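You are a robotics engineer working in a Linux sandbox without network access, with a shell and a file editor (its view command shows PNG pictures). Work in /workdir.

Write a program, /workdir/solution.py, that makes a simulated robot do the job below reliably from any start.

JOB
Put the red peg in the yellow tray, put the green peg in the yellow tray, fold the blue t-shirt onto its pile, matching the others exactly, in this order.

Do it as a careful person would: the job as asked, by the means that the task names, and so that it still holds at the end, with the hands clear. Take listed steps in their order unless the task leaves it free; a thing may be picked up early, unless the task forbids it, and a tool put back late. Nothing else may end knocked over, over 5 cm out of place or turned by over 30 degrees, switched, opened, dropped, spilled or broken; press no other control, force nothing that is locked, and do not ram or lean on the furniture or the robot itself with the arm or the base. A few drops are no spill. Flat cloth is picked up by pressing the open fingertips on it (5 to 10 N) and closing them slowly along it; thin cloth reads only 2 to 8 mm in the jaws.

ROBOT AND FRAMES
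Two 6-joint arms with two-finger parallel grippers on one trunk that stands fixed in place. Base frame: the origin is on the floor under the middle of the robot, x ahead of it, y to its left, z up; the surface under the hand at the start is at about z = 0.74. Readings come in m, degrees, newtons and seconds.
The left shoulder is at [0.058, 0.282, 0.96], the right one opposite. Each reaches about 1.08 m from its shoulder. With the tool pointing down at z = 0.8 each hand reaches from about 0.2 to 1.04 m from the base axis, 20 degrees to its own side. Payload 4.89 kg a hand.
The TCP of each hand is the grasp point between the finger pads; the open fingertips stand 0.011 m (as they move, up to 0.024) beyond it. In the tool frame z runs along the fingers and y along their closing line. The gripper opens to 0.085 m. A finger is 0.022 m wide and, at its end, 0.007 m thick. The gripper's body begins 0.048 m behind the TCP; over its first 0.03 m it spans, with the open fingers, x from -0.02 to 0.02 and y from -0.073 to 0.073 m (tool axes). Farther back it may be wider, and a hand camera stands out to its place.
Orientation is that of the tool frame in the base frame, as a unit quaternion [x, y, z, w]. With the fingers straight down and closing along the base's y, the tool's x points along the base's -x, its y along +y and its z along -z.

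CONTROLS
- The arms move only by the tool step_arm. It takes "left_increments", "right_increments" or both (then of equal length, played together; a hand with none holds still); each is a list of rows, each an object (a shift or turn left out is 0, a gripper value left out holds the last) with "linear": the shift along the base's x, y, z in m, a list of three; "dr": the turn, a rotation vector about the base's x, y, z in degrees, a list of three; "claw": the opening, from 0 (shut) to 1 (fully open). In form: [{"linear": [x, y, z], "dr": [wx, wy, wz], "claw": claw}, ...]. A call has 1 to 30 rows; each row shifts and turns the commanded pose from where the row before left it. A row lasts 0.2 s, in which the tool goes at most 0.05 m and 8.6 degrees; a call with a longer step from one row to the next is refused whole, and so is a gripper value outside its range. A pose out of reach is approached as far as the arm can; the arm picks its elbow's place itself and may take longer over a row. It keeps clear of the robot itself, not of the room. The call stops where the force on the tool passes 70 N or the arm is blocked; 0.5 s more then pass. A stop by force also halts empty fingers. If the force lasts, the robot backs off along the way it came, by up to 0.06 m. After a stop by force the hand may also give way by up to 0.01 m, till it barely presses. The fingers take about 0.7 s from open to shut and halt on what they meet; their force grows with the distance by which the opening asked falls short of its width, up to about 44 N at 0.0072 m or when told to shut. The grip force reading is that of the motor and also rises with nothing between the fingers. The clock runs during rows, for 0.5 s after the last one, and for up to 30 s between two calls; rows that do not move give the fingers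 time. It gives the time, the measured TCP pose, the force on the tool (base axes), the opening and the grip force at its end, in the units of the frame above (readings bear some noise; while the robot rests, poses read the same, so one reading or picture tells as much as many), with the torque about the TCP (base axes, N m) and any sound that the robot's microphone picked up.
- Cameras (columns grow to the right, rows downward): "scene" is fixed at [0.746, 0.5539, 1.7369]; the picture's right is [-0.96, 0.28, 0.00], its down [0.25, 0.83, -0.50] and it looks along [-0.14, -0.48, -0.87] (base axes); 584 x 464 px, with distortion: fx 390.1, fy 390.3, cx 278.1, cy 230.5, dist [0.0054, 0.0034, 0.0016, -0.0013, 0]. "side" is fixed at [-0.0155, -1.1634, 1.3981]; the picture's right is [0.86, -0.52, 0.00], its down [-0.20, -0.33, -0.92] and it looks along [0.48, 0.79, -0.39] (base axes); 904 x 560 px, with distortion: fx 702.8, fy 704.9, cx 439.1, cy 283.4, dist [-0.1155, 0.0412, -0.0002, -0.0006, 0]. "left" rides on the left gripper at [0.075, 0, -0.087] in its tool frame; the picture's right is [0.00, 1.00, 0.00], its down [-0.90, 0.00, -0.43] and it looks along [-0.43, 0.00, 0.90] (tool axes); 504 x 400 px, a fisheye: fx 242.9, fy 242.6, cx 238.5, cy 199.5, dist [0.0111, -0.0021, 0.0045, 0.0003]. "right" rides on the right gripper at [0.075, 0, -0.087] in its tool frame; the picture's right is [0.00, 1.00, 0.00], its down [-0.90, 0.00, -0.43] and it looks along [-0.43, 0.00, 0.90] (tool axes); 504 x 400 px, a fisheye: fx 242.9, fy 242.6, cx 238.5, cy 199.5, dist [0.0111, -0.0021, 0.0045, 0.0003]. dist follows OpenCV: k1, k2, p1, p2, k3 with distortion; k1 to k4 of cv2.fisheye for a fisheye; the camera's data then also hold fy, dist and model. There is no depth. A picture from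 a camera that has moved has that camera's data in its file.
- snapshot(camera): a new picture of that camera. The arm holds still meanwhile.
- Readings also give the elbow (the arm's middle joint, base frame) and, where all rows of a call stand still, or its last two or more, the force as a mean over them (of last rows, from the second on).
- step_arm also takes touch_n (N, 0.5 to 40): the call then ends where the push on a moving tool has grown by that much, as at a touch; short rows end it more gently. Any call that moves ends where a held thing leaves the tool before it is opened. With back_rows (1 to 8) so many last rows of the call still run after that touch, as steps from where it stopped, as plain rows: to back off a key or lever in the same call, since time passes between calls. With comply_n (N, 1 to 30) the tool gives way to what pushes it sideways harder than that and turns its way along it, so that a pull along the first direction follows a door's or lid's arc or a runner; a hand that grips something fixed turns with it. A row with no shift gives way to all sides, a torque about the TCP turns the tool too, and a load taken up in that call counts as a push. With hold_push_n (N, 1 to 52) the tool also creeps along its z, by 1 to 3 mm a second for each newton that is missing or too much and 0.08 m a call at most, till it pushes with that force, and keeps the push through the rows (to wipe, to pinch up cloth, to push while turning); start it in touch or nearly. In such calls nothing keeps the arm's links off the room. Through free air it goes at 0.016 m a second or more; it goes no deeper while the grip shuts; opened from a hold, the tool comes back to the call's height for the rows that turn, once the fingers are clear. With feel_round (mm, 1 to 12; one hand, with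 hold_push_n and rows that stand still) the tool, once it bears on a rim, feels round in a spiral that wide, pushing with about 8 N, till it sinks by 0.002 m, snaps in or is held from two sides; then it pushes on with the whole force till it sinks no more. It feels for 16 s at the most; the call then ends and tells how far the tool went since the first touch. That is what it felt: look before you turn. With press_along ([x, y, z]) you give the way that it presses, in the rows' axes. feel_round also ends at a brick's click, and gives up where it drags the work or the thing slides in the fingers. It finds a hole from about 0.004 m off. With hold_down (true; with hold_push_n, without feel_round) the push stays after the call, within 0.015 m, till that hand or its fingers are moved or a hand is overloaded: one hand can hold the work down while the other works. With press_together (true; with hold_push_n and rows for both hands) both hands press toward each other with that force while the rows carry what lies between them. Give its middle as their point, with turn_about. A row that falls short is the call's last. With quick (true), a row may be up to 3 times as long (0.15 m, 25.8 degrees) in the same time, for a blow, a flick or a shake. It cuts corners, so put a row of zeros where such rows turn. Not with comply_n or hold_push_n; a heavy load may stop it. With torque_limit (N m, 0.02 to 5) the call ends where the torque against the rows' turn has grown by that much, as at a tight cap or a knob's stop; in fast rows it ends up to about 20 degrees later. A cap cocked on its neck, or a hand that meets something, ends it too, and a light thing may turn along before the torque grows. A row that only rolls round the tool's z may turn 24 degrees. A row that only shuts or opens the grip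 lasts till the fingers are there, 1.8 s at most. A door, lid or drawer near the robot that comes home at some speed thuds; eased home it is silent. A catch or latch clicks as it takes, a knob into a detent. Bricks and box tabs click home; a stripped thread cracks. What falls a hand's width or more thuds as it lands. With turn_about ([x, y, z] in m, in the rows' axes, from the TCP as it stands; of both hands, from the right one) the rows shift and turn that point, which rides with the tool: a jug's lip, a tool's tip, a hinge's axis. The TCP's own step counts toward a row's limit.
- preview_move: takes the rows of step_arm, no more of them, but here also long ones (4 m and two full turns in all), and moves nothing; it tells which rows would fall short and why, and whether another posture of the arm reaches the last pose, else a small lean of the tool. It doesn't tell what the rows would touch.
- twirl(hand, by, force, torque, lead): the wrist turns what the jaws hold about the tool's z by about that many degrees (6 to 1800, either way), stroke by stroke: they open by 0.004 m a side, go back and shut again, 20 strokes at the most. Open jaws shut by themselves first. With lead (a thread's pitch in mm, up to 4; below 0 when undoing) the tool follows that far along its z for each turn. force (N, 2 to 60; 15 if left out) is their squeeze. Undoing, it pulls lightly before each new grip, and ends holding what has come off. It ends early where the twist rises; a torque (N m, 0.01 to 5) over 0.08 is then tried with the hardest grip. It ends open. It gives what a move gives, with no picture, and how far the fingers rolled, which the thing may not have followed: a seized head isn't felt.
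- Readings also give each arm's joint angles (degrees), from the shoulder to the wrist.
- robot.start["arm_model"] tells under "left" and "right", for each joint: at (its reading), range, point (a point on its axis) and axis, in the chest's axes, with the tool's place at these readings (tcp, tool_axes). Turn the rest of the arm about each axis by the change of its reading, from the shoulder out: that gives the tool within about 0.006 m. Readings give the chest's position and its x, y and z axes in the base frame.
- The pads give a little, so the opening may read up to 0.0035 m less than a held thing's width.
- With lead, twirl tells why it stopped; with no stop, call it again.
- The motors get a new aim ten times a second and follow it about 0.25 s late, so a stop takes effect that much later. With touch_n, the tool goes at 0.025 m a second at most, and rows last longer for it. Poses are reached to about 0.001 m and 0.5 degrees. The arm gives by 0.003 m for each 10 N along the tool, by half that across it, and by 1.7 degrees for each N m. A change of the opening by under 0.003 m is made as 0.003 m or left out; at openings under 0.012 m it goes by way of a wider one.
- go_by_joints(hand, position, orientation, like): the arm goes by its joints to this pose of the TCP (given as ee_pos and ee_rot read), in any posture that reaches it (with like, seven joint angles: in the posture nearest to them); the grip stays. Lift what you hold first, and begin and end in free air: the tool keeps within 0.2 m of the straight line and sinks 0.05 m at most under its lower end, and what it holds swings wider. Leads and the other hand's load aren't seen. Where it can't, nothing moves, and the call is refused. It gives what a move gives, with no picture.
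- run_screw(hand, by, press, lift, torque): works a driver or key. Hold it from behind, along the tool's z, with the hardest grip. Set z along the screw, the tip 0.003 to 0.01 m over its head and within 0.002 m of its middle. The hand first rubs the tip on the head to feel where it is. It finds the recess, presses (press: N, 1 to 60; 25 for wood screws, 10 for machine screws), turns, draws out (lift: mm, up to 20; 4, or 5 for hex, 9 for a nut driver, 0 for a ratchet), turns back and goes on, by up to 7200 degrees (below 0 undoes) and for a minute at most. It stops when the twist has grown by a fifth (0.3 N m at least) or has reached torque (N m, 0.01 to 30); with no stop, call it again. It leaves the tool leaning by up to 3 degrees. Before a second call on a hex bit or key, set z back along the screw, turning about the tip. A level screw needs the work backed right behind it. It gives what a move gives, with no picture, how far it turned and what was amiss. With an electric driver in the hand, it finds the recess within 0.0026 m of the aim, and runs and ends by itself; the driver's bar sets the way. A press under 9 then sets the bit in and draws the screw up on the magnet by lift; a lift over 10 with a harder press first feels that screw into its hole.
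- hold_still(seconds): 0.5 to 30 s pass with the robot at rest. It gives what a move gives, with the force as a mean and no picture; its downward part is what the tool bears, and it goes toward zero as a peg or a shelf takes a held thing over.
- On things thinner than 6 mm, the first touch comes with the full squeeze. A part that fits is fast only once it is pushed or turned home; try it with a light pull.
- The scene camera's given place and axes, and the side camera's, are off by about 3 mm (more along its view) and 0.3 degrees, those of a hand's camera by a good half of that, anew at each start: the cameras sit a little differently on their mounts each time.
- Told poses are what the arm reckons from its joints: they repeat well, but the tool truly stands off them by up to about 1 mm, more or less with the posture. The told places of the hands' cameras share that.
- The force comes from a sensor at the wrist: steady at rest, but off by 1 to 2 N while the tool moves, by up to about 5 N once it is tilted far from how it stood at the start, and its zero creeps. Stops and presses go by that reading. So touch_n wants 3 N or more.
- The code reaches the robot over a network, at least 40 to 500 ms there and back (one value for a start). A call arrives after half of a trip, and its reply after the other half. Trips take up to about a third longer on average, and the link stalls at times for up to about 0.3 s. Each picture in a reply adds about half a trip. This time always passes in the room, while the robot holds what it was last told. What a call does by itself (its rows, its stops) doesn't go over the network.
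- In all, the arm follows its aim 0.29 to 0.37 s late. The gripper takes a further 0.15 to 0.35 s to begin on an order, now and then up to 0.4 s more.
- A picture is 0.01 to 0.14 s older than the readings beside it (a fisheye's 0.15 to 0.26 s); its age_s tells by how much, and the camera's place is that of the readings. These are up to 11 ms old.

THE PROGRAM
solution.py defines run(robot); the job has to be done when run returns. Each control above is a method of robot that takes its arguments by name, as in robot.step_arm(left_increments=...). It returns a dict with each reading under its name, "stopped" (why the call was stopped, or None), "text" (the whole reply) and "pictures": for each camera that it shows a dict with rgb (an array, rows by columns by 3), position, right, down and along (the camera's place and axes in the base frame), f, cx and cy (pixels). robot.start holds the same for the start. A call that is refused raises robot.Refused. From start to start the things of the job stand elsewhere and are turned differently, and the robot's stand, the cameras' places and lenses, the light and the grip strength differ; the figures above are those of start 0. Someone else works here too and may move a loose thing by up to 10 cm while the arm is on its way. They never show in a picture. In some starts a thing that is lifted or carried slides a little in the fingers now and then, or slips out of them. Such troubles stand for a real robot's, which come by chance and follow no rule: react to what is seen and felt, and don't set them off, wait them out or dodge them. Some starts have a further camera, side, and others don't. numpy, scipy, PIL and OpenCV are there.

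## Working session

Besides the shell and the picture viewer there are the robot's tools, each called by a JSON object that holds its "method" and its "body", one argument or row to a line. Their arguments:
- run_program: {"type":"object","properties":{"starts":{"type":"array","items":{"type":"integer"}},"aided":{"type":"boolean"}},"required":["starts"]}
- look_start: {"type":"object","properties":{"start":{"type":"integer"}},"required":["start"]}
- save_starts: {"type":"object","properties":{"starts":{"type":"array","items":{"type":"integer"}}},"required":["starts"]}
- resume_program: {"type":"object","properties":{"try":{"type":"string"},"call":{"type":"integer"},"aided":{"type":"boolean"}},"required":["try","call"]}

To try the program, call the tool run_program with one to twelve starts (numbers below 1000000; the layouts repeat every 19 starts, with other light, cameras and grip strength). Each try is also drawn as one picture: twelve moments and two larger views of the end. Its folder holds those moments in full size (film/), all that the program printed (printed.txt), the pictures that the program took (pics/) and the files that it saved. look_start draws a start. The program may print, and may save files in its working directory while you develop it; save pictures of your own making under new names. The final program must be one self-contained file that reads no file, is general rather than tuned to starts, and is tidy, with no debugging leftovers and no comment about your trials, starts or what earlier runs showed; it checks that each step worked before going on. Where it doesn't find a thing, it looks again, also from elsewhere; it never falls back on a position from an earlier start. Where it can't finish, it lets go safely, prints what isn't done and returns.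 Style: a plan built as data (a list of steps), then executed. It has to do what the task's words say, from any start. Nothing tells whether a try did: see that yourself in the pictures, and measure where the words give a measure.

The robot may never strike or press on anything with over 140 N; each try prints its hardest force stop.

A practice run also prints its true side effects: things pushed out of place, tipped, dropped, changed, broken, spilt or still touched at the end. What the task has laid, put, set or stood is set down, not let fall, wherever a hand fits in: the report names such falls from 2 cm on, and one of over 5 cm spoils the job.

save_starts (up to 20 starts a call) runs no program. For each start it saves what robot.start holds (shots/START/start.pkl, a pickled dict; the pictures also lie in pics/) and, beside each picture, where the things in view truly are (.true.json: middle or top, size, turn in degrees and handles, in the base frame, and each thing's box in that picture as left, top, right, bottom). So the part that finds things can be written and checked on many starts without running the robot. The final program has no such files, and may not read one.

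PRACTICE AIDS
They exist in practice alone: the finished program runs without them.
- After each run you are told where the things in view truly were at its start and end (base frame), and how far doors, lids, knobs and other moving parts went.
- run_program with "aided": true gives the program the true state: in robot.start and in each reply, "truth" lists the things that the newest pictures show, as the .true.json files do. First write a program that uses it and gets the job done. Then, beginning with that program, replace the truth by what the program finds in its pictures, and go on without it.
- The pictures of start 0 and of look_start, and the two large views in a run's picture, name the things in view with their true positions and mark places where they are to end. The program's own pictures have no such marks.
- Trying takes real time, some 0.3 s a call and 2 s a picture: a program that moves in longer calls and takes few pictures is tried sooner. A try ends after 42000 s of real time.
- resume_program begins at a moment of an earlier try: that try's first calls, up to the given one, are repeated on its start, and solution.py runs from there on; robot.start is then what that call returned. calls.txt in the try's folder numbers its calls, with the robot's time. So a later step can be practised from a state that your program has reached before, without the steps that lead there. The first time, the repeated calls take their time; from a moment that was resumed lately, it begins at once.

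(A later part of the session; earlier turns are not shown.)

```bash
cd /workdir/dev; cat p0_dev.py p1_base.py p2_see.py p2b_shape.py
```

```text
import time, sys
DEV = {'truth': [], 'n': 0}
def log(*a):
    with open('log.txt', 'a') as f: print(*a, file=f)
def log_truth(r):
    if r.get('truth'): DEV['truth'] = r['truth']
    for th in r.get('truth') or []:
        if th.get('name') == 'blue t-shirt' and DEV.get('T') != th:
            DEV['T'] = th; log('     T', th['own_corners'], th['neck'], th['lies_open'], th['top_z'], th['corners'], {k: v for k, v in th.items() if k not in ('name', 'centre', 'corners', 'top_z', 'own_corners', 'lies_open', 'neck', 'box')} or '')
def log_call(l, wall, n):
    DEV['n'] += 1; f = sys._getframe(2); names = []
    while f and f.f_code.co_name != 'run' and len(names) < 3:
        if f.f_code.co_name not in ('go', 'move'): names.append(f.f_code.co_name)
        f = f.f_back
    DEV['last'] = '<'.join(names)
    log(f"{DEV['n']} [{DEV['last']}] t={l['t']:.1f} rows={n} wall={time.time()-wall:.0f} stop={l['stopped']}", *[f"| {h[0]} {np.round(l[h + '_ee_pos'], 3).tolist()} F {l[h + '_ft_force']} w {l[h + '_grip_width']} ff {l[h + '_finger_force']}" for h in ('left', 'right')])
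    log_truth(l)
def log_snap(r, c):
    DEV['n'] += 1; log(DEV['n'], 'snap', c); log_truth(r)
def peek(job, *cams):
    for c in cams or ('scene', 'side'):
        if c in job.arms.robot.start['pictures']: job.arms.picture(c)
def note(f):
    try: log(*f())
    except Exception as e: log('   note failed', repr(e))
V = dict(flip='plain', step5=0.045, wider5=0.02)
def INJECT(flaw):
    if flaw in V.get('inject', []): V['inject'].remove(flaw); log('   INJECTED', flaw); return True
STARTS = {0.5833: 0, 0.5542: 1, 0.6604: 2, 0.6826: 3, 0.614: 4, 0.5296: 5, 0.5288: 6, 0.4187: 7, 0.6126: 8, 0.6709: 9, 0.5623: 10, 0.5207: 11, 0.6293: 12, 0.6236: 13, 0.6528: 14, 0.6049: 15, 0.6354: 16, 0.6657: 17, 0.5907: 18}
VARIANTS = {}
def BEGIN(job):
    import copy
    V.clear(); V.update(V0); V.update(copy.deepcopy(VARIANTS.get(STARTS.get(job.arms.robot.start['left_ee_pos'][0]), {}))); log('V', V)
    if 'DRY' in globals(): DRY_SURVEY(job); return 3
    return 0
V0 = dict(V)
"""Put two pegs in a tray, then fold a t-shirt onto its pile.

Lengths are in metres and angles in degrees, all in the base frame. A heading
is an angle about the vertical, counted from the x axis.
"""
from collections import namedtuple

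import cv2
import numpy as np
from scipy.ndimage import map_coordinates
from scipy.optimize import minimize
from scipy.spatial.transform import Rotation
from scipy.stats import theilslopes

HANDS = ("left", "right")
TABLE = 0.74
TIPS = 0.024  # how far the nearly shut fingertips stand beyond the TCP
OPENING = 0.085
MOST_LEAN = 76.0
ROW_SHIFT, ROW_TURN, CALL_ROWS = 0.049, 8.5, 30


class Unfinished(Exception):
    """A step could not be completed."""


def expect(condition, flaw):
    if not condition or INJECT(flaw):  # dev
        raise Unfinished(flaw)  # dev
    if not condition:
        raise Unfinished(flaw)


# ---------------------------------------------------------------- geometry

def way(heading):
    return np.array([np.cos(np.radians(heading)), np.sin(np.radians(heading))])


def heading_of(vector):
    return float(np.degrees(np.arctan2(vector[1], vector[0])))


def wrap(angle, period=360.0):
    return (angle + period / 2) % period - period / 2


def at(point, z):
    return np.array([point[0], point[1], z])


def length(vector):
    return float(np.linalg.norm(vector))


class Frame:
    """Level axes at a point: the first along a heading, the second to its left."""

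    def __init__(self, origin, heading):
        self.origin, self.heading = np.array(origin[:2], float), heading
        self.axes = np.array([way(heading), way(heading + 90)])

    def point(self, along, left=0.0):
        return self.origin + np.array([along, left]) @ self.axes

    def local(self, points):
        return (np.asarray(points) - self.origin) @ self.axes.T


def tool(yaw=0.0, lean=0.0, toward=0.0):
    """Fingers down and closing across the heading yaw, their tips leaned toward a heading."""
    tilt = Rotation.from_rotvec(np.radians(lean) * np.append(way(toward - 90), 0))
    return tilt * Rotation.from_euler("z", yaw, degrees=True) * Rotation.from_quat([0, 1, 0, 0])


def arm_base(hand):
    return np.array([0.06, 0.42 if hand == "left" else -0.42, 0.96])


def reaches(hand, pos, rot, spare=0.022):
    """Whether upper arm and forearm span the way to this tool pose with this much to spare."""
    fingers = rot.apply([0, 0, 1])
    wrist = pos - 0.242 * fingers - arm_base(hand)
    swing = np.degrees(np.arcsin(min(0.134 / length(wrist[:2]), 1)))
    plane = heading_of(wrist) + (swing if hand == "left" else -swing)
    link = np.cross(fingers, np.append(way(plane + 90), 0))
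    forearm_end = wrist - 0.1 * link / length(link)
    return np.hypot(forearm_end[:2] @ way(plane), forearm_end[2]) <= 0.817 - spare


def longest_lean(hand, pos):
    """The lean, and the heading of it, with which the hand reaches farthest toward pos."""
    offset = pos - arm_base(hand)
    return min(70 + heading_of((length(offset[:2]), offset[2])), MOST_LEAN), heading_of(offset)


def leaned(hand, pos, yaw, lean=0.0, toward=0.0, spare=0.022, beyond=0.0):
    """The given tool orientation, leaned outward as far as the arm needs to bring a point this far
    beyond the TCP to pos, or None."""
    most, outward = longest_lean(hand, pos)
    for share in np.linspace(0, 1, 39):
        total = (1 - share) * lean * way(toward) + share * most * way(outward)
        rot = tool(yaw, length(total), heading_of(total))
        if reaches(hand, pos - beyond * rot.apply([0, 0, 1]), rot, spare):
            return rot
    return None


# ---------------------------------------------------------------- motion

Aim = namedtuple("Aim", "pos rot claw", defaults=(None, None, None))


def claw(width):
    return min(width / OPENING, 1.0)


class Arms:
    """Moves the hands through aims and keeps track of their commanded poses."""

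    def __init__(self, robot):
        self.robot = robot
        self.reading = robot.start
        self.pos, self.rot, self.missed = {}, {}, 0.0
        self.take_readings()

    def take_readings(self):
        for hand in HANDS:
            self.pos[hand] = np.array(self.reading[hand + "_ee_pos"])
            self.rot[hand] = Rotation.from_quat(self.reading[hand + "_ee_rot"])

    def width(self, hand):
        return self.reading[hand + "_grip_width"]

    def squeeze(self, hand):
        return self.reading[hand + "_finger_force"]

    def force(self, hand):
        return np.array(self.reading[hand + "_ft_force"])

    def move(self, paths, step=ROW_SHIFT, **options):
        """Take the hands through their lists of aims, in step. True if they arrived."""
        rows = {hand: [] for hand in paths}
        pos, rot = dict(self.pos), dict(self.rot)
        for aims in zip(*paths.values()):
            legs = {}
            for hand, aim in zip(paths, aims):
                shift = np.zeros(3) if aim.pos is None else aim.pos - pos[hand]
                turn = Rotation.identity() if aim.rot is None else aim.rot * rot[hand].inv()
                pos[hand], rot[hand] = pos[hand] + shift, turn * rot[hand]
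                legs[hand] = shift, turn.as_rotvec(degrees=True), aim.claw
            count = max(1, *(int(np.ceil(max(length(shift) / step, length(turn) / ROW_TURN)))
                             for shift, turn, _ in legs.values()))
            for hand, (shift, turn, opening) in legs.items():
                row = {"linear": (shift / count).tolist(), "dr": (turn / count).tolist()}
                rows[hand] += [row if opening is None else {**row, "claw": opening}] * count
        for first in range(0, len(next(iter(rows.values()))), CALL_ROWS):
            wall = time.time()  # dev
            self.reading = self.robot.step_arm(
                **{hand + "_increments": rows[hand][first:first + CALL_ROWS] for hand in paths}, **options)
            log_call(self.reading, wall, len(rows[hand]))  # dev
            if self.reading["stopped"]:
                break
        self.missed = max(length(pos[hand] - self.reading[hand + "_ee_pos"]) for hand in paths)
        if self.reading["stopped"] or self.missed > 0.012:
            log("   SHORT", round(self.missed, 3), " / ".join(l for l in self.reading["text"].splitlines() if "short" in l or "joints allow" in l or "reach" in l)[:400])  # dev
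            self.take_readings()
            return False
        self.pos, self.rot = pos, rot
        return True

    def go(self, hand, *aims, **options):
        return self.move({hand: aims}, **options)

    def picture(self, camera):
        reply = self.robot.snapshot(camera=camera)
        log_snap(reply, camera)  # dev
        return reply["pictures"][camera]


# ---------------------------------------------------------------- seeing

def fisheye_pixels(picture, points):
    """Where points show in a hand camera, and which of them the open gripper leaves in view."""
    offset = points - np.asarray(picture["position"], np.float32)
    right, down, along = (offset @ np.asarray(picture[axis], np.float32) for axis in ("right", "down", "along"))
    off_axis = np.hypot(right, down)
    angle = np.arctan2(off_axis, along)
    scale = angle * (1 + angle ** 2 * np.polyval(picture["dist"][::-1], angle ** 2)) / np.maximum(off_axis, 1e-6)
    right, down = right * scale, down * scale
    column, row = right * picture["f"] + picture["cx"], down * picture["fy"] + picture["cy"]
    clear = (down < 0.12) | ((np.abs(right) < 0.3) & (down < 0.5))
    inside = (angle < 1.0) & (row > 1) & (column > 1) & (column < picture["rgb"].shape[1] - 2)
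    return column.astype(np.float32), row.astype(np.float32), clear & inside


class Top:
    """Hand camera pictures drawn onto the level plane z, each spot from the nearest camera."""

    def __init__(self, pictures, z, low=(0.15, -1.0), high=(1.3, 1.0), cell=0.0025):
        self.low, self.cell = np.array(low, float), cell
        x, y = np.meshgrid(*(np.arange(a, b, cell, dtype=np.float32) for a, b in zip(low, high)), indexing="ij")
        self.xy = np.dstack([x, y])
        spots = np.dstack([x, y, np.full_like(x, z)])
        rgb = np.zeros(spots.shape, np.uint8)
        nearest = np.full(x.shape, np.inf)
        for picture in pictures:
            column, row, clear = fisheye_pixels(picture, spots)
            distance = np.hypot(x - picture["position"][0], y - picture["position"][1])
            better = clear & (distance < nearest)
            rgb[better] = cv2.remap(np.ascontiguousarray(picture["rgb"]), column, row, cv2.INTER_LINEAR)[better]
            nearest[better] = distance[better]
        self.rgb, self.seen = rgb, np.isfinite(nearest)
        red, green, blue = cv2.split(cv2.GaussianBlur(rgb.astype(np.float32), (0, 0), 0.7) + 4)
        lit = self.seen & (red + green + blue > 60)
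        self.colour = {
            "blue": lit & (blue > 1.6 * red) & (blue > 1.2 * green),
            "red": lit & (green < 0.6 * red) & (blue < 0.7 * red),
            "green": lit & (green > 1.15 * red) & (green > 1.25 * blue),
            "yellow": lit & (blue < 0.33 * green) & (green > 0.65 * red) & (green < 1.1 * red),
            "wood": lit & (red > 1.3 * blue) & (green > 0.65 * red) & (green < 1.02 * red),
        }
        self.cloth = filled(self.colour["blue"])

    @classmethod
    def around(cls, pictures, z, point, radius, cell=0.001):
        return cls(pictures, z, np.asarray(point[:2]) - radius, np.asarray(point[:2]) + radius, cell)

    def patches(self, mask, least_area):
        """The connected parts of a mask that are large enough, largest first."""
        _, labels, stats, _ = cv2.connectedComponentsWithStats(mask.astype(np.uint8))
        areas = stats[1:, cv2.CC_STAT_AREA] * self.cell ** 2
        return [labels == index + 1 for index in np.argsort(-areas) if areas[index] >= least_area]

    def grown(self, mask, margin):
        return self.distance_to(mask) <= margin

    def distance_to(self, mask):
        return cv2.distanceTransform((~mask).astype(np.uint8), cv2.DIST_L2, 5) * self.cell

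    def outline(self, mask):
        contours, _ = cv2.findContours(mask.astype(np.uint8), cv2.RETR_EXTERNAL, cv2.CHAIN_APPROX_NONE)
        return self.low + self.cell * max(contours, key=len)[:, 0, ::-1]

    def sample(self, image, points):
        index = np.clip(np.round((np.asarray(points) - self.low) / self.cell).astype(int), 0, np.array(image.shape[:2]) - 1)
        return image[index[..., 0], index[..., 1]]

    def prints(self):
        """The printed patches on cloth: holes in the blue that are mostly white."""
        white = self.rgb.min(axis=2) > 1.8 * np.median(self.rgb[self.colour["blue"]][:, 0]) + 20
        holes = self.grown(self.cloth & ~self.colour["blue"], 0.012) & self.cloth
        return [part for part in self.patches(holes, 0.004) if white[part].mean() > 0.08]


def filled(mask):
    contours, _ = cv2.findContours(mask.astype(np.uint8), cv2.RETR_EXTERNAL, cv2.CHAIN_APPROX_SIMPLE)
    return cv2.drawContours(np.zeros(mask.shape, np.uint8), contours, -1, 1, cv2.FILLED) > 0


class Box(Frame):
    """A rectangle: a frame at its middle and its size along the frame's axes."""

    def __init__(self, origin, heading, size):
        super().__init__(origin, heading)
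        self.size = np.array(size, float)

    @classmethod
    def around(cls, points, heading):
        frame = Frame(points[0], heading)
        local = frame.local(points)
        low, high = local.min(axis=0), local.max(axis=0)
        return cls(frame.point(*(low + high) / 2), heading, high - low)

    @classmethod
    def tightest(cls, points):
        """The smallest rectangle around the points, its first axis along its longer side."""
        _, (first, second), angle = cv2.minAreaRect(np.float32(points) * 1000)
        return cls.around(points, wrap(angle if first >= second else angle + 90, 180))

    def holds(self, points, margin=0.0):
        return (np.abs(self.local(points)) <= self.size / 2 + margin).all(axis=-1)

    def __repr__(self): return f"Box({self.origin.round(4).tolist()}, {self.heading:.1f}, {self.size.round(4).tolist()})"  # dev


Table = namedtuple("Table", "near far left right")


def find_table(top):
    parts = top.patches(top.colour["wood"] | top.colour["yellow"] | top.cloth, 0.3)
    if not parts:
        return None
    x, y = top.xy[parts[0]].T
    return Table(*np.percentile(x, [0.2, 99.9]), *np.percentile(y, [99.9, 0.1]))


def find_tray(top):
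    for part in top.patches(top.colour["yellow"] & ~top.cloth, 0.004):
        if top.seen[top.grown(part, 0.004)].all():
            return Box.tightest(top.xy[part])
    return None


def find_peg(top, colour, table):
    mask = top.colour[colour] & (top.xy[..., 1] < table.left) & (top.xy[..., 1] > table.right)
    for printed in top.prints() if top.cloth.any() else ():
        mask &= ~printed
    for part in top.patches(top.grown(mask, 0.003), 0.0004):
        points = top.xy[part & mask]
        peg = Box.around(points, wrap(heading_of(np.linalg.eigh(np.cov(points.T))[1][:, 1]), 180))
        if 0.025 < peg.size[0] < 0.11 and peg.size[1] < 0.045:
            return peg
    return None


def find_pile(top):
    """The folded shirts: a printed blue rectangle. Its first axis points to the collar."""
    for part in top.patches(top.cloth, 0.05):
        pile = Box.tightest(top.xy[part])
        marks = [top.xy[printed].mean(axis=0) for printed in top.prints() if part[printed].all()]
        if marks and part.sum() * top.cell ** 2 > 0.88 * pile.size.prod():
            toward_print = pile.local(marks[0])[0] > 0
            return Box(pile.origin, wrap(pile.heading + 180 * toward_print), pile.size)
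    return None


# ---------------------------------------------------------------- the shape of a t-shirt

# Half the upper outline of the spread shirt, from the middle of the neckline to the lower end of
# the cuff, as (toward the collar, sideways).
UPPER_OUTLINE = np.array([(0.0, 0.0), (0.003, 0.03), (0.011, 0.055), (0.021, 0.071), (0.003, 0.096),
                          (-0.034, 0.207), (-0.137, 0.374), (-0.268, 0.3)])
NECK_TIP = UPPER_OUTLINE[3]
TO_FOLD, TO_SHOULDER, TO_CUFF = 0.135, 0.22, 0.57  # lengths along that outline
HEM, HALF_BODY, HALF_SPAN = 0.654, 0.235, 0.374


def upper_outline(left, right):
    """Points of the outline this far to both sides of the neckline, and points just inside them."""
    corners = np.vstack([UPPER_OUTLINE[:0:-1] * [1, -1], UPPER_OUTLINE])
    run = np.append(0, np.cumsum(np.linalg.norm(np.diff(corners, axis=0), axis=1)))
    stations = run[-1] / 2 + np.arange(-right, left, 0.007)
    points = np.column_stack([np.interp(stations, run, column) for column in corners.T])
    inward = np.gradient(points, axis=0)[:, ::-1] * [-1, 1]
    return points, points + 0.015 * inward / np.linalg.norm(inward, axis=1, keepdims=True)


class Shape:
    """The part of a top view that the loose shirt covers."""

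    def __init__(self, top, mask):
        self.top, self.mask = top, mask
        self.points, self.outline = top.xy[mask], top.outline(mask)
        self.area = mask.sum() * top.cell ** 2
        self.depth = top.distance_to(~mask) - top.distance_to(mask)

    def depth_at(self, points):
        index = (np.moveaxis(points, -1, 0).T - self.top.low).T / self.top.cell
        return map_coordinates(self.depth, index, order=1, mode="nearest")

    def collar(self, left, right, headings=range(0, 360, 4)):
        """The frame at the neckline, pointing away from the hem, and the share of the outline that fits."""
        edge, inside = upper_outline(left, right)
        weights = np.where(np.abs(edge[:, 1]) < 0.11, 2.0, 1.0)

        def misfit(origins, heading, limit):
            axes = Frame((0, 0), heading).axes
            off = np.minimum(np.abs(self.depth_at(origins[..., None, :] + edge @ axes)) / limit, 1)
            outside = self.depth_at(origins[..., None, :] + inside @ axes) < 0
            return np.maximum(off ** 2, outside) @ weights / weights.sum()

        guesses = []
        for heading in headings:
            tips = np.array([NECK_TIP, NECK_TIP * [1, -1]]) @ Frame((0, 0), heading).axes
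            origins = (self.outline[::3, None] - tips).reshape(-1, 2)
            scores = misfit(origins, heading, 0.014)
            guesses.append((scores.min(), *origins[scores.argmin()], heading))
        guess = np.array(min(guesses)[1:])
        best = minimize(lambda pose: misfit(pose[:2], pose[2], 0.009), guess, method="Nelder-Mead",
                        options={"initial_simplex": guess + np.vstack([np.zeros(3), np.diag([0.005, 0.005, 2])])})
        return Frame(best.x[:2], wrap(best.x[2])), 1 - best.fun

    def side(self, frame, start, end, sign):
        """The straight edge to the left (sign 1) or right (-1) of a frame, between two places along it."""
        outline = frame.local(self.outline)
        stations = np.linspace(start, end, 15)
        offsets = [sign * np.max(sign * outline[np.abs(outline[:, 0] - along) < 0.006, 1], initial=-1.0)
                   for along in stations]
        slope, offset = theilslopes(offsets, stations, method="joint")[:2]
        return Frame(frame.point(0, offset), frame.heading + np.degrees(np.arctan(slope)))

    def middle_line(self, frame, start, end):
        sides = [self.side(frame, start, end, sign) for sign in (-1, 1)]
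        return Frame(np.mean([side.origin for side in sides], axis=0), np.mean([side.heading for side in sides]))

    def ends(self, frame, left=0.0):
        """From where to where the cloth reaches along a line parallel to the frame's first axis."""
        along = np.arange(-1, 1, 0.001)
        covered = along[self.depth_at(frame.point(0, left) + along[:, None] * frame.axes[0]) > 0]
        expect(covered.size, "the shirt does not lie as expected")
        return covered.min(), covered.max()

    def across(self, frame, along):
        """The right and the left edge of the cloth at a place along the frame's first axis."""
        return self.ends(Frame(frame.point(along), frame.heading + 90))

    def farthest(self, heading):
        return self.outline[np.argmax(self.outline @ way(heading))]
```

```bash
cd /workdir/dev; cat p3_pegs.py p5_plan.py e16.py build.sh; cat vv.py; cat offline.py; cat dry.py
```

```text
# ---------------------------------------------------------------- the workplace

class Job:
    """The arms and what is known of the workplace."""

    def __init__(self, robot):
        self.arms = Arms(robot)
        self.pictures = []  # the latest overview
        self.table = self.tray = self.pile = self.pile_home = None
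        self.shirt = self.frame = self.grips = None  # what the latest check found
        self.hem = self.hem_corners = self.hem_sides = self.halves = None  # of the shirt once it is folded in half


def hover(hand, point, z, yaw, opening=None):
    pos = at(point, z)
    return Aim(pos, leaned(hand, pos, yaw), opening)


def overview(job, shift):
    """Raise both open hands over the table and take a picture with each."""
    job.arms.move({hand: [hover(hand, np.add(spot, shift), 1.33, 0.0, 1.0)]
                   for hand, spot in zip(HANDS, ((0.57, 0.25), (0.57, -0.33)))})
    job.pictures = [job.arms.picture(hand) for hand in HANDS]
    if "DRY" in globals() and job.table: return DRY_TOP(job)  # dev
    return Top(job.pictures, TABLE + 0.005)


def search(job, what, finder, first=(0.0, 0.0)):
    """What the finder makes of an overview, taken from further places if it finds nothing."""
    for shift in (first, (0.08, -0.12), (-0.08, 0.08)):
        found = finder(overview(job, shift))
        if found is not None:
            return found
    raise Unfinished("cannot see " + what)


def survey(job):
    def workplace(top):
        found = (find_table(top), find_tray(Top(job.pictures, TABLE + TRAY_RIM / 2)),
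                 find_pile(Top(job.pictures, PILE_TOP - 0.012)))
        return found if all(found) else None

    job.table, job.tray, job.pile = search(job, "the table with the tray and the pile", workplace)
    job.pile_home = job.pile.origin
    log("survey", np.round(job.table, 3), job.tray, job.pile)  # dev


# ---------------------------------------------------------------- the pegs

PEG_MIDDLE = 0.009
TRAY_FLOOR, TRAY_RIM = 0.004, 0.03
PILE_TOP = TABLE + 0.039
PEG_OPENING = 0.046
OVER_TABLE, OVER_RIM, OVER_CLOTH = 0.028, 0.043, 0.075  # heights at which a peg is carried


def peg_grip(point, floor, yaw, lean):
    """The tool pose that holds a peg lying on the floor at point, along the heading yaw."""
    rot = tool(yaw, lean, yaw)
    tilt = np.radians(abs(lean))
    z = floor + 0.003 + TIPS * np.cos(tilt) + 0.011 * np.sin(tilt)
    return at(point - 0.015 * rot.apply([0, 0, 1])[:2], z), rot


def peg_lean(hand, point, yaw, leans=(0, 10, -10, 20, -20)):
    """The least lean along the peg with which the hand can take it and lift it, or None."""
    for lean in leans:
        pos, rot = peg_grip(point, TABLE, yaw, lean)
        if reaches(hand, pos + [0, 0, 0.03], rot):
            return lean
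    return None


def aim_at_peg(job, hand, colour, peg):
    """Bring the open hand over the peg until a close look finds it where it was expected."""
    for _ in range(4):
        job.arms.go(hand, hover(hand, peg.origin, TABLE + 0.17, peg.heading, 1.0))
        top = Top.around([job.arms.picture(hand)], TABLE + PEG_MIDDLE, peg.origin, 0.17)
        seen = find_peg(top, colour, job.table)
        log("   peg", colour, peg, "->", seen)  # dev
        if seen is None:
            break
        if length(seen.origin - peg.origin) < 0.02 and abs(wrap(seen.heading - peg.heading, 180)) < 20:
            return Box(seen.origin, peg.heading + wrap(seen.heading - peg.heading, 180), seen.size), top
        peg = seen
    return None, None


def free_grip(top, peg, colour):
    """How far from the peg's middle to grip it so that the fingers meet nothing else."""
    others = top.colour["blue"] | top.colour["green" if colour == "red" else "red"]
    along, across = np.abs(peg.local(top.xy[others])[:, 1]) < PEG_OPENING / 2 + 0.009, peg.local(top.xy[others])[:, 0]
    offsets = sorted(np.linspace(-0.036, 0.036, 13), key=abs)
    return min(offsets, key=lambda offset: max(20, np.sum(along & (np.abs(across - offset) < 0.012))))


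def draw_peg_near(job, hand, peg):
    """Press the shut fingertips on a peg that lies too far away to be gripped, and draw it toward the arm."""
    arms = job.arms
    aim = hold(hand, at(peg.origin, TABLE + PEG_MIDDLE), 90 if hand == "left" else -90)
    arms.go(hand, Aim(aim.pos + [0, 0, 0.04], aim.rot, 0.0))
    arms.go(hand, Aim(aim.pos), touch_n=4)
    near = arms.pos[hand] + at(0.14 * way(heading_of(arm_base(hand) - aim.pos)), 0)
    arms.go(hand, Aim(near), Aim(near + [0, 0, 0.1]), step=0.025)


def take_peg(job, hand, colour, peg):
    """Grip the peg. Gives the heading and lean of the grip, or None if the peg is not held."""
    arms = job.arms
    peg, top = aim_at_peg(job, hand, colour, peg)
    lean = peg and peg_lean(hand, peg.origin, peg.heading)
    if lean is None:
        if peg:
            draw_peg_near(job, hand, peg)
        return None
    offset = free_grip(top, peg, colour)
    pos, rot = peg_grip(peg.point(offset), TABLE, peg.heading, lean)
    arms.go(hand, Aim(pos + [0, 0, 0.045], rot, claw(PEG_OPENING)))
    arms.go(hand, Aim(pos), touch_n=5)
    arms.go(hand, Aim(claw=0.0))
    held = holds_peg(job, hand)
    if held and abs(offset) < 0.015:
        return peg.heading, lean
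    if held:
        arms.go(hand, Aim(arms.pos[hand] + np.append(np.sign(offset) * 0.07 * way(peg.heading), 0.001)), step=0.02)
    let_go(job, hand, PEG_OPENING)
    return None


def let_go(job, hand, opening):
    arms = job.arms
    arms.go(hand, Aim(claw=claw(opening)))
    back = arms.pos[hand] - 0.06 * arms.rot[hand].apply([0, 0, 1])
    arms.go(hand, Aim(back), hover(hand, back, TABLE + 0.19, 0.0, 1.0))


def holds_peg(job, hand):
    return 0.008 < job.arms.width(hand) < 0.03 and "left the tool" not in (job.arms.reading["stopped"] or "")


def carry_peg(job, hand, point, yaw, lean, height):
    """Carry the held peg this high over the table to point. True if it is still held."""
    arms = job.arms
    pos, rot = peg_grip(point, TABLE + height, yaw, lean)
    arms.go(hand, Aim(at(arms.pos[hand], pos[2])), Aim(pos, rot), step=0.03)
    return holds_peg(job, hand)


def put_peg_down(job, hand, point, floor, yaw, lean, height):
    """Carry the peg to point and set it on the floor there, unless it slips out on the way."""
    if holds_peg(job, hand) and carry_peg(job, hand, point, yaw, lean, height):
        pos, rot = peg_grip(point, floor, yaw, lean)
        job.arms.go(hand, Aim(pos - [0, 0, 0.002], rot), touch_n=4)
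    let_go(job, hand, job.arms.width(hand) + 0.012)


def crosses(top, clearance, start, end):
    """Whether the straight way from start to end comes close to cloth."""
    line = np.linspace(start[:2], end[:2], 30)
    return top.sample(clearance, line).min() < 0.04


def hand_over_spot(job, top, colour, peg, lean):
    """A bare spot that both hands reach, with the heading in which the peg is to lie there."""
    to_cloth = top.distance_to(top.cloth)
    taken = top.cloth | top.colour["yellow"] | top.colour["green" if colour == "red" else "red"]
    room = top.distance_to(taken)
    spots = []
    for x in np.arange(job.table.near + 0.06, job.table.far - 0.12, 0.025):
        for y in np.arange(-0.2, job.table.left - 0.22, 0.025):
            spot = np.array([x, y])
            if top.sample(room, spot) < 0.07:
                continue
            yaw = heading_of(at(spot, 0) - arm_base("right"))
            next_lean = peg_lean("right", spot, yaw)
            if next_lean is not None and peg_lean("left", spot, yaw, [lean]) is not None:
                detours = crosses(top, to_cloth, peg, spot) + 2 * crosses(top, to_cloth, spot, job.tray.origin)
                spots.append((detours + 0.01 * abs(next_lean) + length(spot - job.tray.origin), x, y, yaw))
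    if not spots:
        raise Unfinished("there is no bare spot to pass the peg on")
    _, x, y, yaw = min(spots)
    return np.array([x, y]), yaw


def pass_peg_on(job, top, colour, lean):
    """The left hand lays its peg where the right hand reaches it."""
    start = job.arms.pos["left"]
    spot, yaw = hand_over_spot(job, top, colour, start, lean)
    log("   spot", spot, yaw)  # dev
    height = OVER_CLOTH if crosses(top, top.distance_to(top.cloth), start, spot) else OVER_TABLE
    put_peg_down(job, "left", spot, TABLE, yaw, lean, height)


def tray_in_place(job, lean):
    """Hold the peg just past the tray and look whether the tray still stands where it was seen."""
    pos = peg_grip(job.tray.origin + [0.065, 0.0], TABLE + OVER_RIM, 0.0, lean)[0]
    job.arms.go("right", Aim(pos, leaned("right", pos, 0.0, lean)), step=0.03)
    top = Top.around([job.arms.picture("right")], TABLE + TRAY_RIM - 0.005, job.tray.origin, 0.25, 0.002)
    parts = top.patches(top.colour["yellow"] & ~top.cloth, 0.003)
    log("   tray", job.tray, "->", [(Box.tightest(top.xy[p]), job.tray.holds(top.xy[p], 0.012).mean()) for p in parts])  # dev
    return bool(parts) and job.tray.holds(top.xy[parts[0]], 0.012).mean() > 0.9


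def lay_peg_in_tray(job, top, colour, yaw, lean):
    """The right hand lays its peg in the free half of the tray, or back again if the tray has gone."""
    place, floor = job.arms.pos["right"][:2], TABLE
    beside = job.tray.origin + [0.02, 0.14]
    height = OVER_CLOTH if crosses(top, top.distance_to(top.cloth), place, beside) else OVER_RIM
    if carry_peg(job, "right", beside, 0.0, lean, height) and tray_in_place(job, lean):
        other = find_peg(top, "green" if colour == "red" else "red", job.table)
        halves = [job.tray.point(side * 0.024) for side in (-1, 1)]
        place = max(halves, key=lambda half: length(half - other.origin) if other else 0)
        floor, height, yaw = TABLE + TRAY_FLOOR, OVER_RIM, wrap(job.tray.heading + 90, 180)
    put_peg_down(job, "right", place, floor, yaw, lean, height)


def put_peg_in_tray(job, colour):
    def peg_and_tray(top):
        found = top, find_peg(top, colour, job.table), find_tray(Top(job.pictures, TABLE + TRAY_RIM / 2))
        return found if all(found) else None

    for _ in range(9):
        top, peg, job.tray = search(job, f"the {colour} peg and the tray", peg_and_tray)
        if job.tray.holds([peg.point(end * 0.025) for end in (-1, 1)]).all():
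            return
        hand = "left" if peg_lean("right", peg.origin, peg.heading) is None else "right"
        grip = take_peg(job, hand, colour, peg)
        if grip and hand == "left":
            pass_peg_on(job, top, colour, grip[1])
        elif grip:
            lay_peg_in_tray(job, top, colour, *grip)
    raise Unfinished(f"the {colour} peg would not go into the tray")


# ---------------------------------------------------------------- the plan

Step = namedtuple("Step", "name action fallback", defaults=(None,))  # fallback: where to go on after a failure

PLAN = [
    Step("survey the table", survey),
    Step("put the red peg in the tray", lambda job: put_peg_in_tray(job, "red")),
    Step("put the green peg in the tray", lambda job: put_peg_in_tray(job, "green")),
    Step("spread the shirt", spread_shirt, "spread the shirt"),
    Step("check that it lies flat", check_flat, "spread the shirt"),
    Step("fold the first side", fold_first_side, "check that it lies flat"),
    Step("check the first fold", check_first_fold, "spread the shirt"),
    Step("fold the second side", fold_second_side, "check the first fold"),
    Step("check the second fold", check_second_fold, "spread the shirt"),
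    Step("fold the shirt in half", fold_in_half, "check the second fold"),
    Step("check the half fold", check_half_fold, "spread the shirt"),
    Step("slide the shirt within reach", slide_bundle, "check the half fold"),
    Step("slide the pile within reach", bring_pile_near, "check the half fold"),
    Step("lay the shirt on the pile", lay_on_pile, "check the half fold"),
    Step("slide the pile back", put_pile_back),
    Step("check the result", check_result),
]
MOST_SETBACKS = 8


def let_go_safely(job):
    """Lay down whatever the hands hold, drawing it toward the front edge, then open and raise them."""
    arms = job.arms
    arms.take_readings()
    holding = [hand for hand in HANDS if arms.width(hand) < 0.03]
    if not holding:
        return
    paths = {}
    for hand in holding:
        x, y, z = fingertips(arms, hand)
        descent = max(z - PILE_TOP - 0.02, 0)
        x = max(x - 0.8 * descent, min(x, job.table.near + 0.1))
        paths[hand] = [hold(hand, at((x, y), z - descent), *angles_of(arms.rot[hand]))]
    arms.move(paths, 0.04)
    release(job, *holding)


def run(robot):
    job = Job(robot)
    names = [step.name for step in PLAN]
    index = setbacks = 0
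    index = BEGIN(job)  # dev
    while index < len(PLAN):
        step = PLAN[index]
        try:
            DEV["stage"] = {"<lambda>": "pegs"}.get(step.action.__name__, step.action.__name__); log("STAGE", DEV["stage"])  # dev
            if V.get("stop") == DEV["stage"] and not V.get("inject"): return  # dev
            step.action(job)
            index += 1
        except (Unfinished, robot.Refused) as trouble:
            print(f"Could not {step.name}: {trouble}.")
            log("   SETBACK", step.name, trouble)  # dev
            let_go_safely(job)
            setbacks += 1
            if step.fallback is None or setbacks > MOST_SETBACKS:
                print("Not done: " + "; ".join(names[index:]) + ".")
                return
            index = names.index(step.fallback)
    print("Both pegs are in the tray and the shirt is folded on its pile.")
VARIANTS.update({
    2: dict(inject=["the half fold is not square"]),
    4: dict(inject=["the half fold is not square"], step5=0.09),
    1: dict(inject=["the second fold is out of place"]),
    12: dict(inject=["the first fold is out of place"], step5=0.09),
    7: dict(inject=["the shirt does not lie flat"]),
    11: dict(inject=["the second fold is out of place"], top5=-0.03),
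})
cd /workdir/dev; cat p0_dev.py p1_base.py p2_see.py p2b_shape.py p3_pegs.py p4_shirt.py p5_plan.py "$@" > ../solution.py
import sys; sys.path.insert(0,'/workdir/dev')
from stages import *
def P(r,s,n): return glob.glob(f'/workdir/runs/{r}_start{s}/pics/{n:03d}_*.png')[0]
def M(r,s,a): return mosaic([P(r,s,a),P(r,s,a+1)],(0.25,1.15),(-0.35,0.55),0.002)
def pile(r,s):
    for l in open(f'/workdir/runs/{r}_start{s}/log.txt'):
        if l.startswith('survey'): return [float(v) for v in re.findall(r'Box\(\[(.*?)\]',l)[1].split(',')]
def T(r,s,a,z=0.8,w=0.27):
    x,y=pile(r,s); return ortho(load(P(r,s,a)),z,(x-w,x+w),(y-w,y+w),0.001)
def B(r,s,a): return ortho(load(P(r,s,a)),0.765,(0.33,0.87),(-0.38,0.16),0.001)
def S(r,s,a,c=None,w=170):
    p=load(P(r,s,a))
    if c is None: c=(*pile(r,s),0.82)
    u,v=project(p,np.array(c)); im=cv2.copyMakeBorder(cv2.imread(P(r,s,a)),400,400,400,400,0)
    return im[int(v)+400-w:int(v)+400+w,int(u)+400-w:int(u)+400+w]
def snaps(r,s,stage):
    """(number, camera) of the pictures taken in a stage"""
    on=False; calls=[]; allc=[]
    for l in open(f'/workdir/runs/{r}_start{s}/log.txt'):
        if l.startswith('STAGE'): on=l.split()[1]==stage
        m=re.match(r'(\d+) snap (\w+)',l)
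        if m: allc.append((on,m.group(2)))
    ps=[p for p in pics(f'/workdir/runs/{r}_start{s}') if p[0]>0]
    ps=ps[len(ps)-len(allc):]
    return [(p[0],p[1]) for p,(o,c) in zip(ps,allc) if o]
def grid_of(ims,cols,w=500,out='/tmp/a.png'):
    import os
    if os.path.exists(out): os.remove(out)
    sheet(out,ims,cols,w)
def stage_tops(r,s,stages=('fold_first_side','fold_second_side','fold_in_half'),x=(0.28,1.05),y=(-0.35,0.55)):
    out=[]
    for st in stages:
        sn=snaps(r,s,st)
        out.append(mosaic([P(r,s,sn[0][0]),P(r,s,sn[1][0])],x,y,0.0015) if len(sn)>1 else np.zeros((513,600,3),'u1'))
    return out
def allsn(r,s):
    out=[]; st=None
    for l in open(f'/workdir/runs/{r}_start{s}/log.txt'):
        if l.startswith('STAGE'): st=l.split()[1]
        m=re.match(r'(\d+) snap (\w+)',l)
        if m: out.append((st,m.group(2)))
    ps=[p for p in pics(f'/workdir/runs/{r}_start{s}') if p[0]>0]
    return [(st,p[0],p[1]) for p,(st,c) in zip(ps[len(ps)-len(out):],out)]
def looks(r,s,skip=('pegs','survey')):
    a=allsn(r,s); return [(x[0],x[1]) for x,y in zip(a,a[1:]) if x[2]=='left' and y[2]=='right' and x[0] not in skip]
def TOP(r,s,n,x=(0.28,1.05),y=(-0.35,0.55)): return mosaic([P(r,s,n),P(r,s,n+1)],x,y,0.0015)
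"""run the checks on saved pictures"""
import os,sys; from vv import *
src=open('/workdir/solution.py').read(); os.chdir('/workdir/tmp'); G={}; exec(src,G)
G['peek']=lambda *a:None; L=[]; G['log']=lambda *a:L.append(' '.join(map(str,a))); G['note']=lambda f:G['log'](*f())
class J: pass
def pics_of(r,s,st,k=0):
    sn=[n for n,c in snaps(r,s,st) if c in('left','right')]
    return [load(P(r,s,n)) for n in sn[k:k+2]]
def overview(job,shift): return G['Top'](job.pictures,.745)
G['overview']=overview
class Stop(Exception): pass
def stop(*a,**k): raise Stop
G['take_cloth']=stop
def attempt(f,job):
    try: G[f](job)
    except Stop: pass
    except G['Unfinished'] as e: L.append(f'   !!!!! {f}: {e}')
for rs in sys.argv[1:]:
    r,s=rs.split('/'); print('==',rs); job=J(); job.hem=None; job.arms=None; L.clear()
    l=[l for l in open(f'/workdir/runs/{r}_start{s}/log.txt') if l.startswith('survey')][0]
    job.table=G['Table'](*map(float,re.search(r'\[(.*?)\]',l)[1].split())); job.tray,job.pile=[eval(b,G) for b in re.findall(r'Box\(.*?\)',l)]; job.pile_home=job.pile.origin
    try:
        job.pictures=pics_of(r,s,'spread_shirt'); attempt('spread_shirt',job)
        for st,f in (('fold_first_side','check_flat'),('fold_second_side','check_first_fold'),('fold_in_half','check_second_fold')):
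            job.pictures=pics_of(r,s,st); attempt(f,job)
        attempt('fold_in_half',job)
        job.pictures=pics_of(r,s,'slide_bundle') or pics_of(r,s,'lay_on_pile')
        if not pics_of(r,s,'slide_bundle'): attempt('see_pile',job)
        attempt('check_half_fold',job)
        sn=[n for st in('lay_on_pile','put_pile_back') for n,c in snaps(r,s,st) if c=='right']
        job.arms=J(); job.arms.move=lambda *a:0; job.arms.picture=lambda h:load(P(r,s,sn[-1])); job.pile=G['Box'](job.pile_home,job.pile.heading,job.pile.size); attempt('check_result',job)
    except Exception as e: L.append(repr(e))
    print('\n'.join(l for l in L if 'grip' not in l and (not os.environ.get('F') or re.search(os.environ['F'],l))))
"""dry run: a fake robot that only integrates the rows and checks reach"""
import sys, pickle, json, numpy as np, importlib.util, os
from scipy.spatial.transform import Rotation as Rot
src=open('/workdir/solution.py').read(); os.chdir('/workdir/tmp'); G={'DRY':True}; exec(src,G); K={'np':np}; exec(open('/workdir/dev/kin.py').read(),K); G.update(joints=K['joints'],clearance=K['clearance']); sys.path.insert(0,'/workdir/dev'); from geo import load; import glob
NOISE=float(os.environ.get('NOISE',0))
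class Fake:
    class Refused(Exception): pass
    def __init__(s,k):
        s.start=pickle.load(open(f'/workdir/shots/{k}/start.pkl','rb')); tr={}
        for c in ('scene','side','left','right'):
            for t in json.load(open(f'/workdir/shots/{k}/pics/000_{c}.true.json'))['things']: tr[(t['name'],t.get('centre',[0])[-1])]=t
        s.start['truth']=list(tr.values()); s.s=dict(s.start); s.n=0; s.k=k; s.YL=[t for t in s.start['truth'] if t['name']=='peg tray'][0]['top'][1]+1.19
    def step_arm(s,**kw):
        r=dict(s.s); k=3 if kw.get('quick') else 1; H=('left','right')
        p={h:np.array(r[h+'_ee_pos']) for h in H}; q={h:Rot.from_quat(r[h+'_ee_rot']) for h in H}
        n=max(len(kw.get(h+'_increments',[])) for h in H); J={h:[] for h in H}; U={h:0 for h in H}; C=[]
        for i in range(n):
            for h in H:
                row=kw[h+'_increments'][i] if h+'_increments' in kw else {}
                l=np.array(row.get('linear',[0,0,0])); d=np.array(row.get('dr',[0,0,0]))
                assert np.linalg.norm(l)<=0.05*k+1e-9 and np.linalg.norm(d)<=8.6*k+1e-9,(l,d)
                p[h]=p[h]+l; q[h]=Rot.from_rotvec(np.radians(d))*q[h]; j,u=G['joints'](h,p[h],q[h]); U[h]=max(U[h],u); J[h].append(j)
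            C.append(G['clearance']((p['left'],q['left']),(p['right'],q['right'])))
        msg=''
        for h in H:
            r[h+'_ee_pos']=p[h].tolist(); r[h+'_ee_rot']=q[h].as_quat().tolist()
            j=np.array(J[h]); j[:,5]=np.unwrap(j[:,5],period=360); lo=np.array([-170,-95,2,-66,15,-172]); hi=np.array([170,112,162,273,165,172])
            if U[h]>0.996 or (j<lo).any() or (j>hi).any(): msg+=f' {h} use {U[h]:.2f} {j.min(0).round()} {j.max(0).round()}'
        c=min(C,key=lambda c:c[0]); y=max(c[2] for c in C)
        if c[0]<0.04: msg+=f' clear {c[0]:.3f} {int(c[1][0]),int(c[1][1])}'
        if y>s.YL-0.02: msg+=f' wall {y-s.YL:.3f}'
        r['text']=''; r['stopped']=None; r.update(left_grip_width=.004,right_grip_width=.004,left_finger_force=30,right_finger_force=30); r['t']+=0.2*n+0.7; s.n+=1
        if msg: print('  call',s.n,G['DEV'].get('stage'),sys._getframe(2).f_code.co_name,sys._getframe(3).f_lineno,msg)
        s.s=r; return r
    def snapshot(s,camera):
        s.s['t']+=0.15; s.n+=1; f=sorted(glob.glob(f'/workdir/runs/003_start{s.k}/pics/00[23]_{camera}.png'))
        return dict(s.s,pictures={camera:load(f[0])}) if f else dict(s.s,pictures=s.start['pictures'])
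    def hold_still(s,seconds): s.s['t']+=seconds; s.n+=1; return s.s
import cv2
def thing(job,name): return [t for t in job.arms.robot.start['truth'] if t['name']==name]
ST={}
def DRY_SURVEY(job):
    G['overview'](job,(0,0)); T=thing(job,'peg tray')[0]['top']; job.table=G['Table'](T[0]-.48,T[0]+.27,T[1]+1.19,T[1]-.41)
    job.pile=G['Box']((T[0]-.265,([t['centre'][1] for t in thing(job,'folded blue t-shirt')]+[T[1]])[0]),2,(.35,.275)); job.pile_home=job.pile.origin; ST.clear(); ST['s']='heap'
def follow(name,after):
    f=G[name]
    def g(job): f(job); ST['s']=after(ST['s'])
    g.__name__=name; G[name]=g
    for i,st in enumerate(G['PLAN']):
        if st.action is f: G['PLAN'][i]=st._replace(action=g)
follow('open_heap',lambda s:'flat'); follow('turn_over',lambda s:'down' if s=='flat' else 'flat'); follow('unfold',lambda s:'strip')
follow('fold_first_side',lambda s:'one'); follow('fold_second_side',lambda s:'strip'); follow('fold_in_half',lambda s:'bundle')
def DRY_PRINT(): return None if ST['s']=='down' else ST.get('mark',np.zeros(2))
def DRY_TOP(job,poly=None):
    top=G['Top']([],.74); st=ST['s']; X0=job.table.near; Fr=G['Frame']; U=G['UPPER_OUTLINE']
    def shirt(fr,left,right,hem=.654):
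        half=np.vstack([U,[(-.24,.225),(-.654,.235)]]); P=np.vstack([half*[1,-1],half[::-1]]); 
        Q=[]
        for a,b in zip(P,np.roll(P,-1,0)): Q+=list(np.linspace(a,b,20))
        Q=np.array(Q); Q[:,1]=Q[:,1].clip(-right,left); Q[:,0]=Q[:,0].clip(-hem,1); return fr.origin+Q@fr.axes
    Y=G['neck_y'](job)-.015; x3=max(X0+.025,.41)+.145; H=90+NOISE
    if poly is None:
        if st=='heap':
            sh=thing(job,'blue t-shirt')[0]; N=np.array(sh['neck'][:2]); poly=shirt(Fr(N,G['heading_of'](np.array(sh['own_corners'][3][:2])-N)-109.7),1,.19,.33)
        elif st in ('flat','down'): poly=shirt(Fr((max(X0,.37)+.2,Y),H),.215,1)
        elif st=='one': poly=shirt(Fr((x3,Y),H),.14,1)
        elif st=='strip': poly=shirt(Fr((x3,Y),H),.135,.135)
        else:
            f=job.hem; poly=[f.point(-.06,-.14),f.point(-.06,.14),f.point(.29,.14),f.point(.29,-.14)]; ST['mark']=f.point(.29-.346+.216)
    m=np.zeros(top.seen.shape,np.uint8); cv2.fillPoly(m,[np.round((np.array(poly)-top.low)/top.cell).astype('i4')[:,::-1]],1); top.cloth=m>0; return top
G['DRY_PRINT']=DRY_PRINT
if os.environ.get('INJ'): G['V0']['inject']=None; G['VARIANTS'].update({k:dict(inject=os.environ['INJ'].split(';')) for k in range(19)})
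G.update(DRY_SURVEY=DRY_SURVEY,DRY_TOP=DRY_TOP)
for k in sys.argv[1:]:
    f=Fake(int(k)); print('start',k); G['run'](f); print('  t',round(f.s['t'],1))
```

```bash
cd /workdir; ls runs | tr '\n' ' '; echo; cat dev/stages.py | head -60; cat dev/geo.py | head -80; nproc
```

```text
002_start0 003_start1 003_start14 003_start17 003_start18 003_start2 003_start3 003_start4 003_start5 003_start6 003_start7 003_start8 003_start9 004_start0 004_start12 004_start14 004_start4 004_start7 004_start9 005_start0 005_start12 005_start14 005_start4 005_start7 005_start9 006_start1 007_start2 008_start0 008_start1 008_start14 008_start4 008_start6 008_start7 009_start0 009_start1 009_start14 009_start4 009_start6 009_start7 010_start0 010_start1 010_start12 010_start3 010_start4 010_start7 011_start0 011_start1 011_start13 011_start14 011_start4 011_start5 012_start0 012_start1 012_start13 012_start14 012_start4 012_start5 013_start10 013_start11 013_start14 013_start2 013_start8 013_start9 014_start14 015_start0 015_start1 015_start10 015_start16 015_start17 015_start4 016_start0 016_start1 016_start16 016_start17 016_start4 016_start9 017_start0 017_start1 017_start16 017_start17 017_start4 017_start9 018_start0 018_start10 018_start12 018_start14 018_start17 018_start9 019_start0 019_start10 019_start13 019_start14 019_start5 019_start9 020_start20 020_start21 020_start23 020_start25 020_start32 020_start37 021_start0 021_start10 021_start13 021_start14 021_start5 021_start9 022_start1 022_start11 022_start12 022_start2 022_start4 022_start7 
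"""stages.py run starts... : top views after each shirt stage"""
import sys,glob,re,os; sys.path.insert(0,'/workdir/dev')
from geo import *; from sheet import sheet
def pics(d):
    out=[]
    for f in sorted(glob.glob(d+'/pics/*.png')):
        n,c=os.path.basename(f)[:-4].split('_'); out.append((int(n),c,f))
    return sorted(out)
def first_shirt_call(d):
    for l in open(d+'/log.txt'):
        m=re.match(r'(\d+) \[.*pinch',l)
        if m: return int(m.group(1))
def mosaic(fs,x,y,res,z=0.745):
    ps=[load(f) for f in fs]; ims=[ortho(p,z,x,y,res) for p in ps]
    if len(ps)==2:
        c=int((y[1]-(ps[0]['position'][1]+ps[1]['position'][1])/2)/res); ims[0][:,max(c,0):]=ims[1][:,max(c,0):]
    return grid(ims[0],x,y,res)
if __name__=='__main__':
    for k in sys.argv[2:]:
        d=f'runs/{sys.argv[1]}_start{k}'; n0=first_shirt_call(d); print(k,[f'{n}{c[:2]}' for n,c,f in pics(d) if n>=n0])
import numpy as np, cv2, json, pickle
def project(pic, P):
    P=np.asarray(P,float); d=P-np.asarray(pic['position'])
    x=d@np.asarray(pic['right']); y=d@np.asarray(pic['down']); z=d@np.asarray(pic['along'])
    k=np.asarray(pic.get('dist',np.zeros(5))); fy=pic.get('fy',pic['f'])
    if pic.get('model')=='fisheye':
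        r=np.hypot(x,y); th=np.arctan2(r,z); t2=th*th
        s=th*(1+t2*(k[0]+t2*(k[1]+t2*(k[2]+t2*k[3]))))/np.maximum(r,1e-9)
        u,v=x*s,y*s; ok=th<1.2
    else:
        zz=np.maximum(z,1e-3); a,b=x/zz,y/zz; r2=a*a+b*b; g=1+r2*(k[0]+r2*(k[1]+r2*k[4]))
        u=a*g+2*k[2]*a*b+k[3]*(r2+2*a*a); v=b*g+k[2]*(r2+2*b*b)+2*k[3]*a*b; ok=(z>0.01)&(r2<1.3)
    return np.where(ok,u*pic['f']+pic['cx'],-1e3), np.where(ok,v*fy+pic['cy'],-1e3)
def ortho(pic,z=0.745,x=(0.2,1.2),y=(-1.0,1.0),res=0.002):
    xs=np.arange(x[1],x[0],-res); ys=np.arange(y[1],y[0],-res)
    X,Y=np.meshgrid(xs,ys,indexing='ij')
    u,v=project(pic,np.dstack([X,Y,np.full_like(X,z)]))
    return cv2.remap(np.ascontiguousarray(pic['rgb'][:,:,::-1]),u.astype('f4'),v.astype('f4'),cv2.INTER_CUBIC)
def grid(im,x=(0.2,1.2),y=(-1.0,1.0),res=0.002,step=0.1):
    im=im.copy(); ov=im.copy()
    for a in np.arange(np.ceil(x[0]/step)*step,x[1],step):
        r=int(round((x[1]-a)/res)); cv2.line(ov,(0,r),(im.shape[1],r),(255,255,255),1)
    for b in np.arange(np.ceil(y[0]/step)*step,y[1],step):
        c=int(round((y[1]-b)/res)); cv2.line(ov,(c,0),(c,im.shape[0]),(255,255,255),1)
    im=cv2.addWeighted(im,0.75,ov,0.25,0)
    for a in np.arange(np.ceil(x[0]/step)*step,x[1],step):
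        r=int(round((x[1]-a)/res)); cv2.putText(im,'%.1f'%a,(2,r-2),0,0.4,(0,255,255),1)
    for b in np.arange(np.ceil(y[0]/step)*step,y[1],step):
        c=int(round((y[1]-b)/res)); cv2.putText(im,'%.1f'%b,(c+2,12),0,0.4,(0,255,255),1)
    return im
def load(png):
    p=json.load(open(png[:-4]+'.json')); p['rgb']=cv2.imread(png)[:,:,::-1]; return p
def start(s): return pickle.load(open(f'/workdir/shots/{s}/start.pkl','rb'))
2
```

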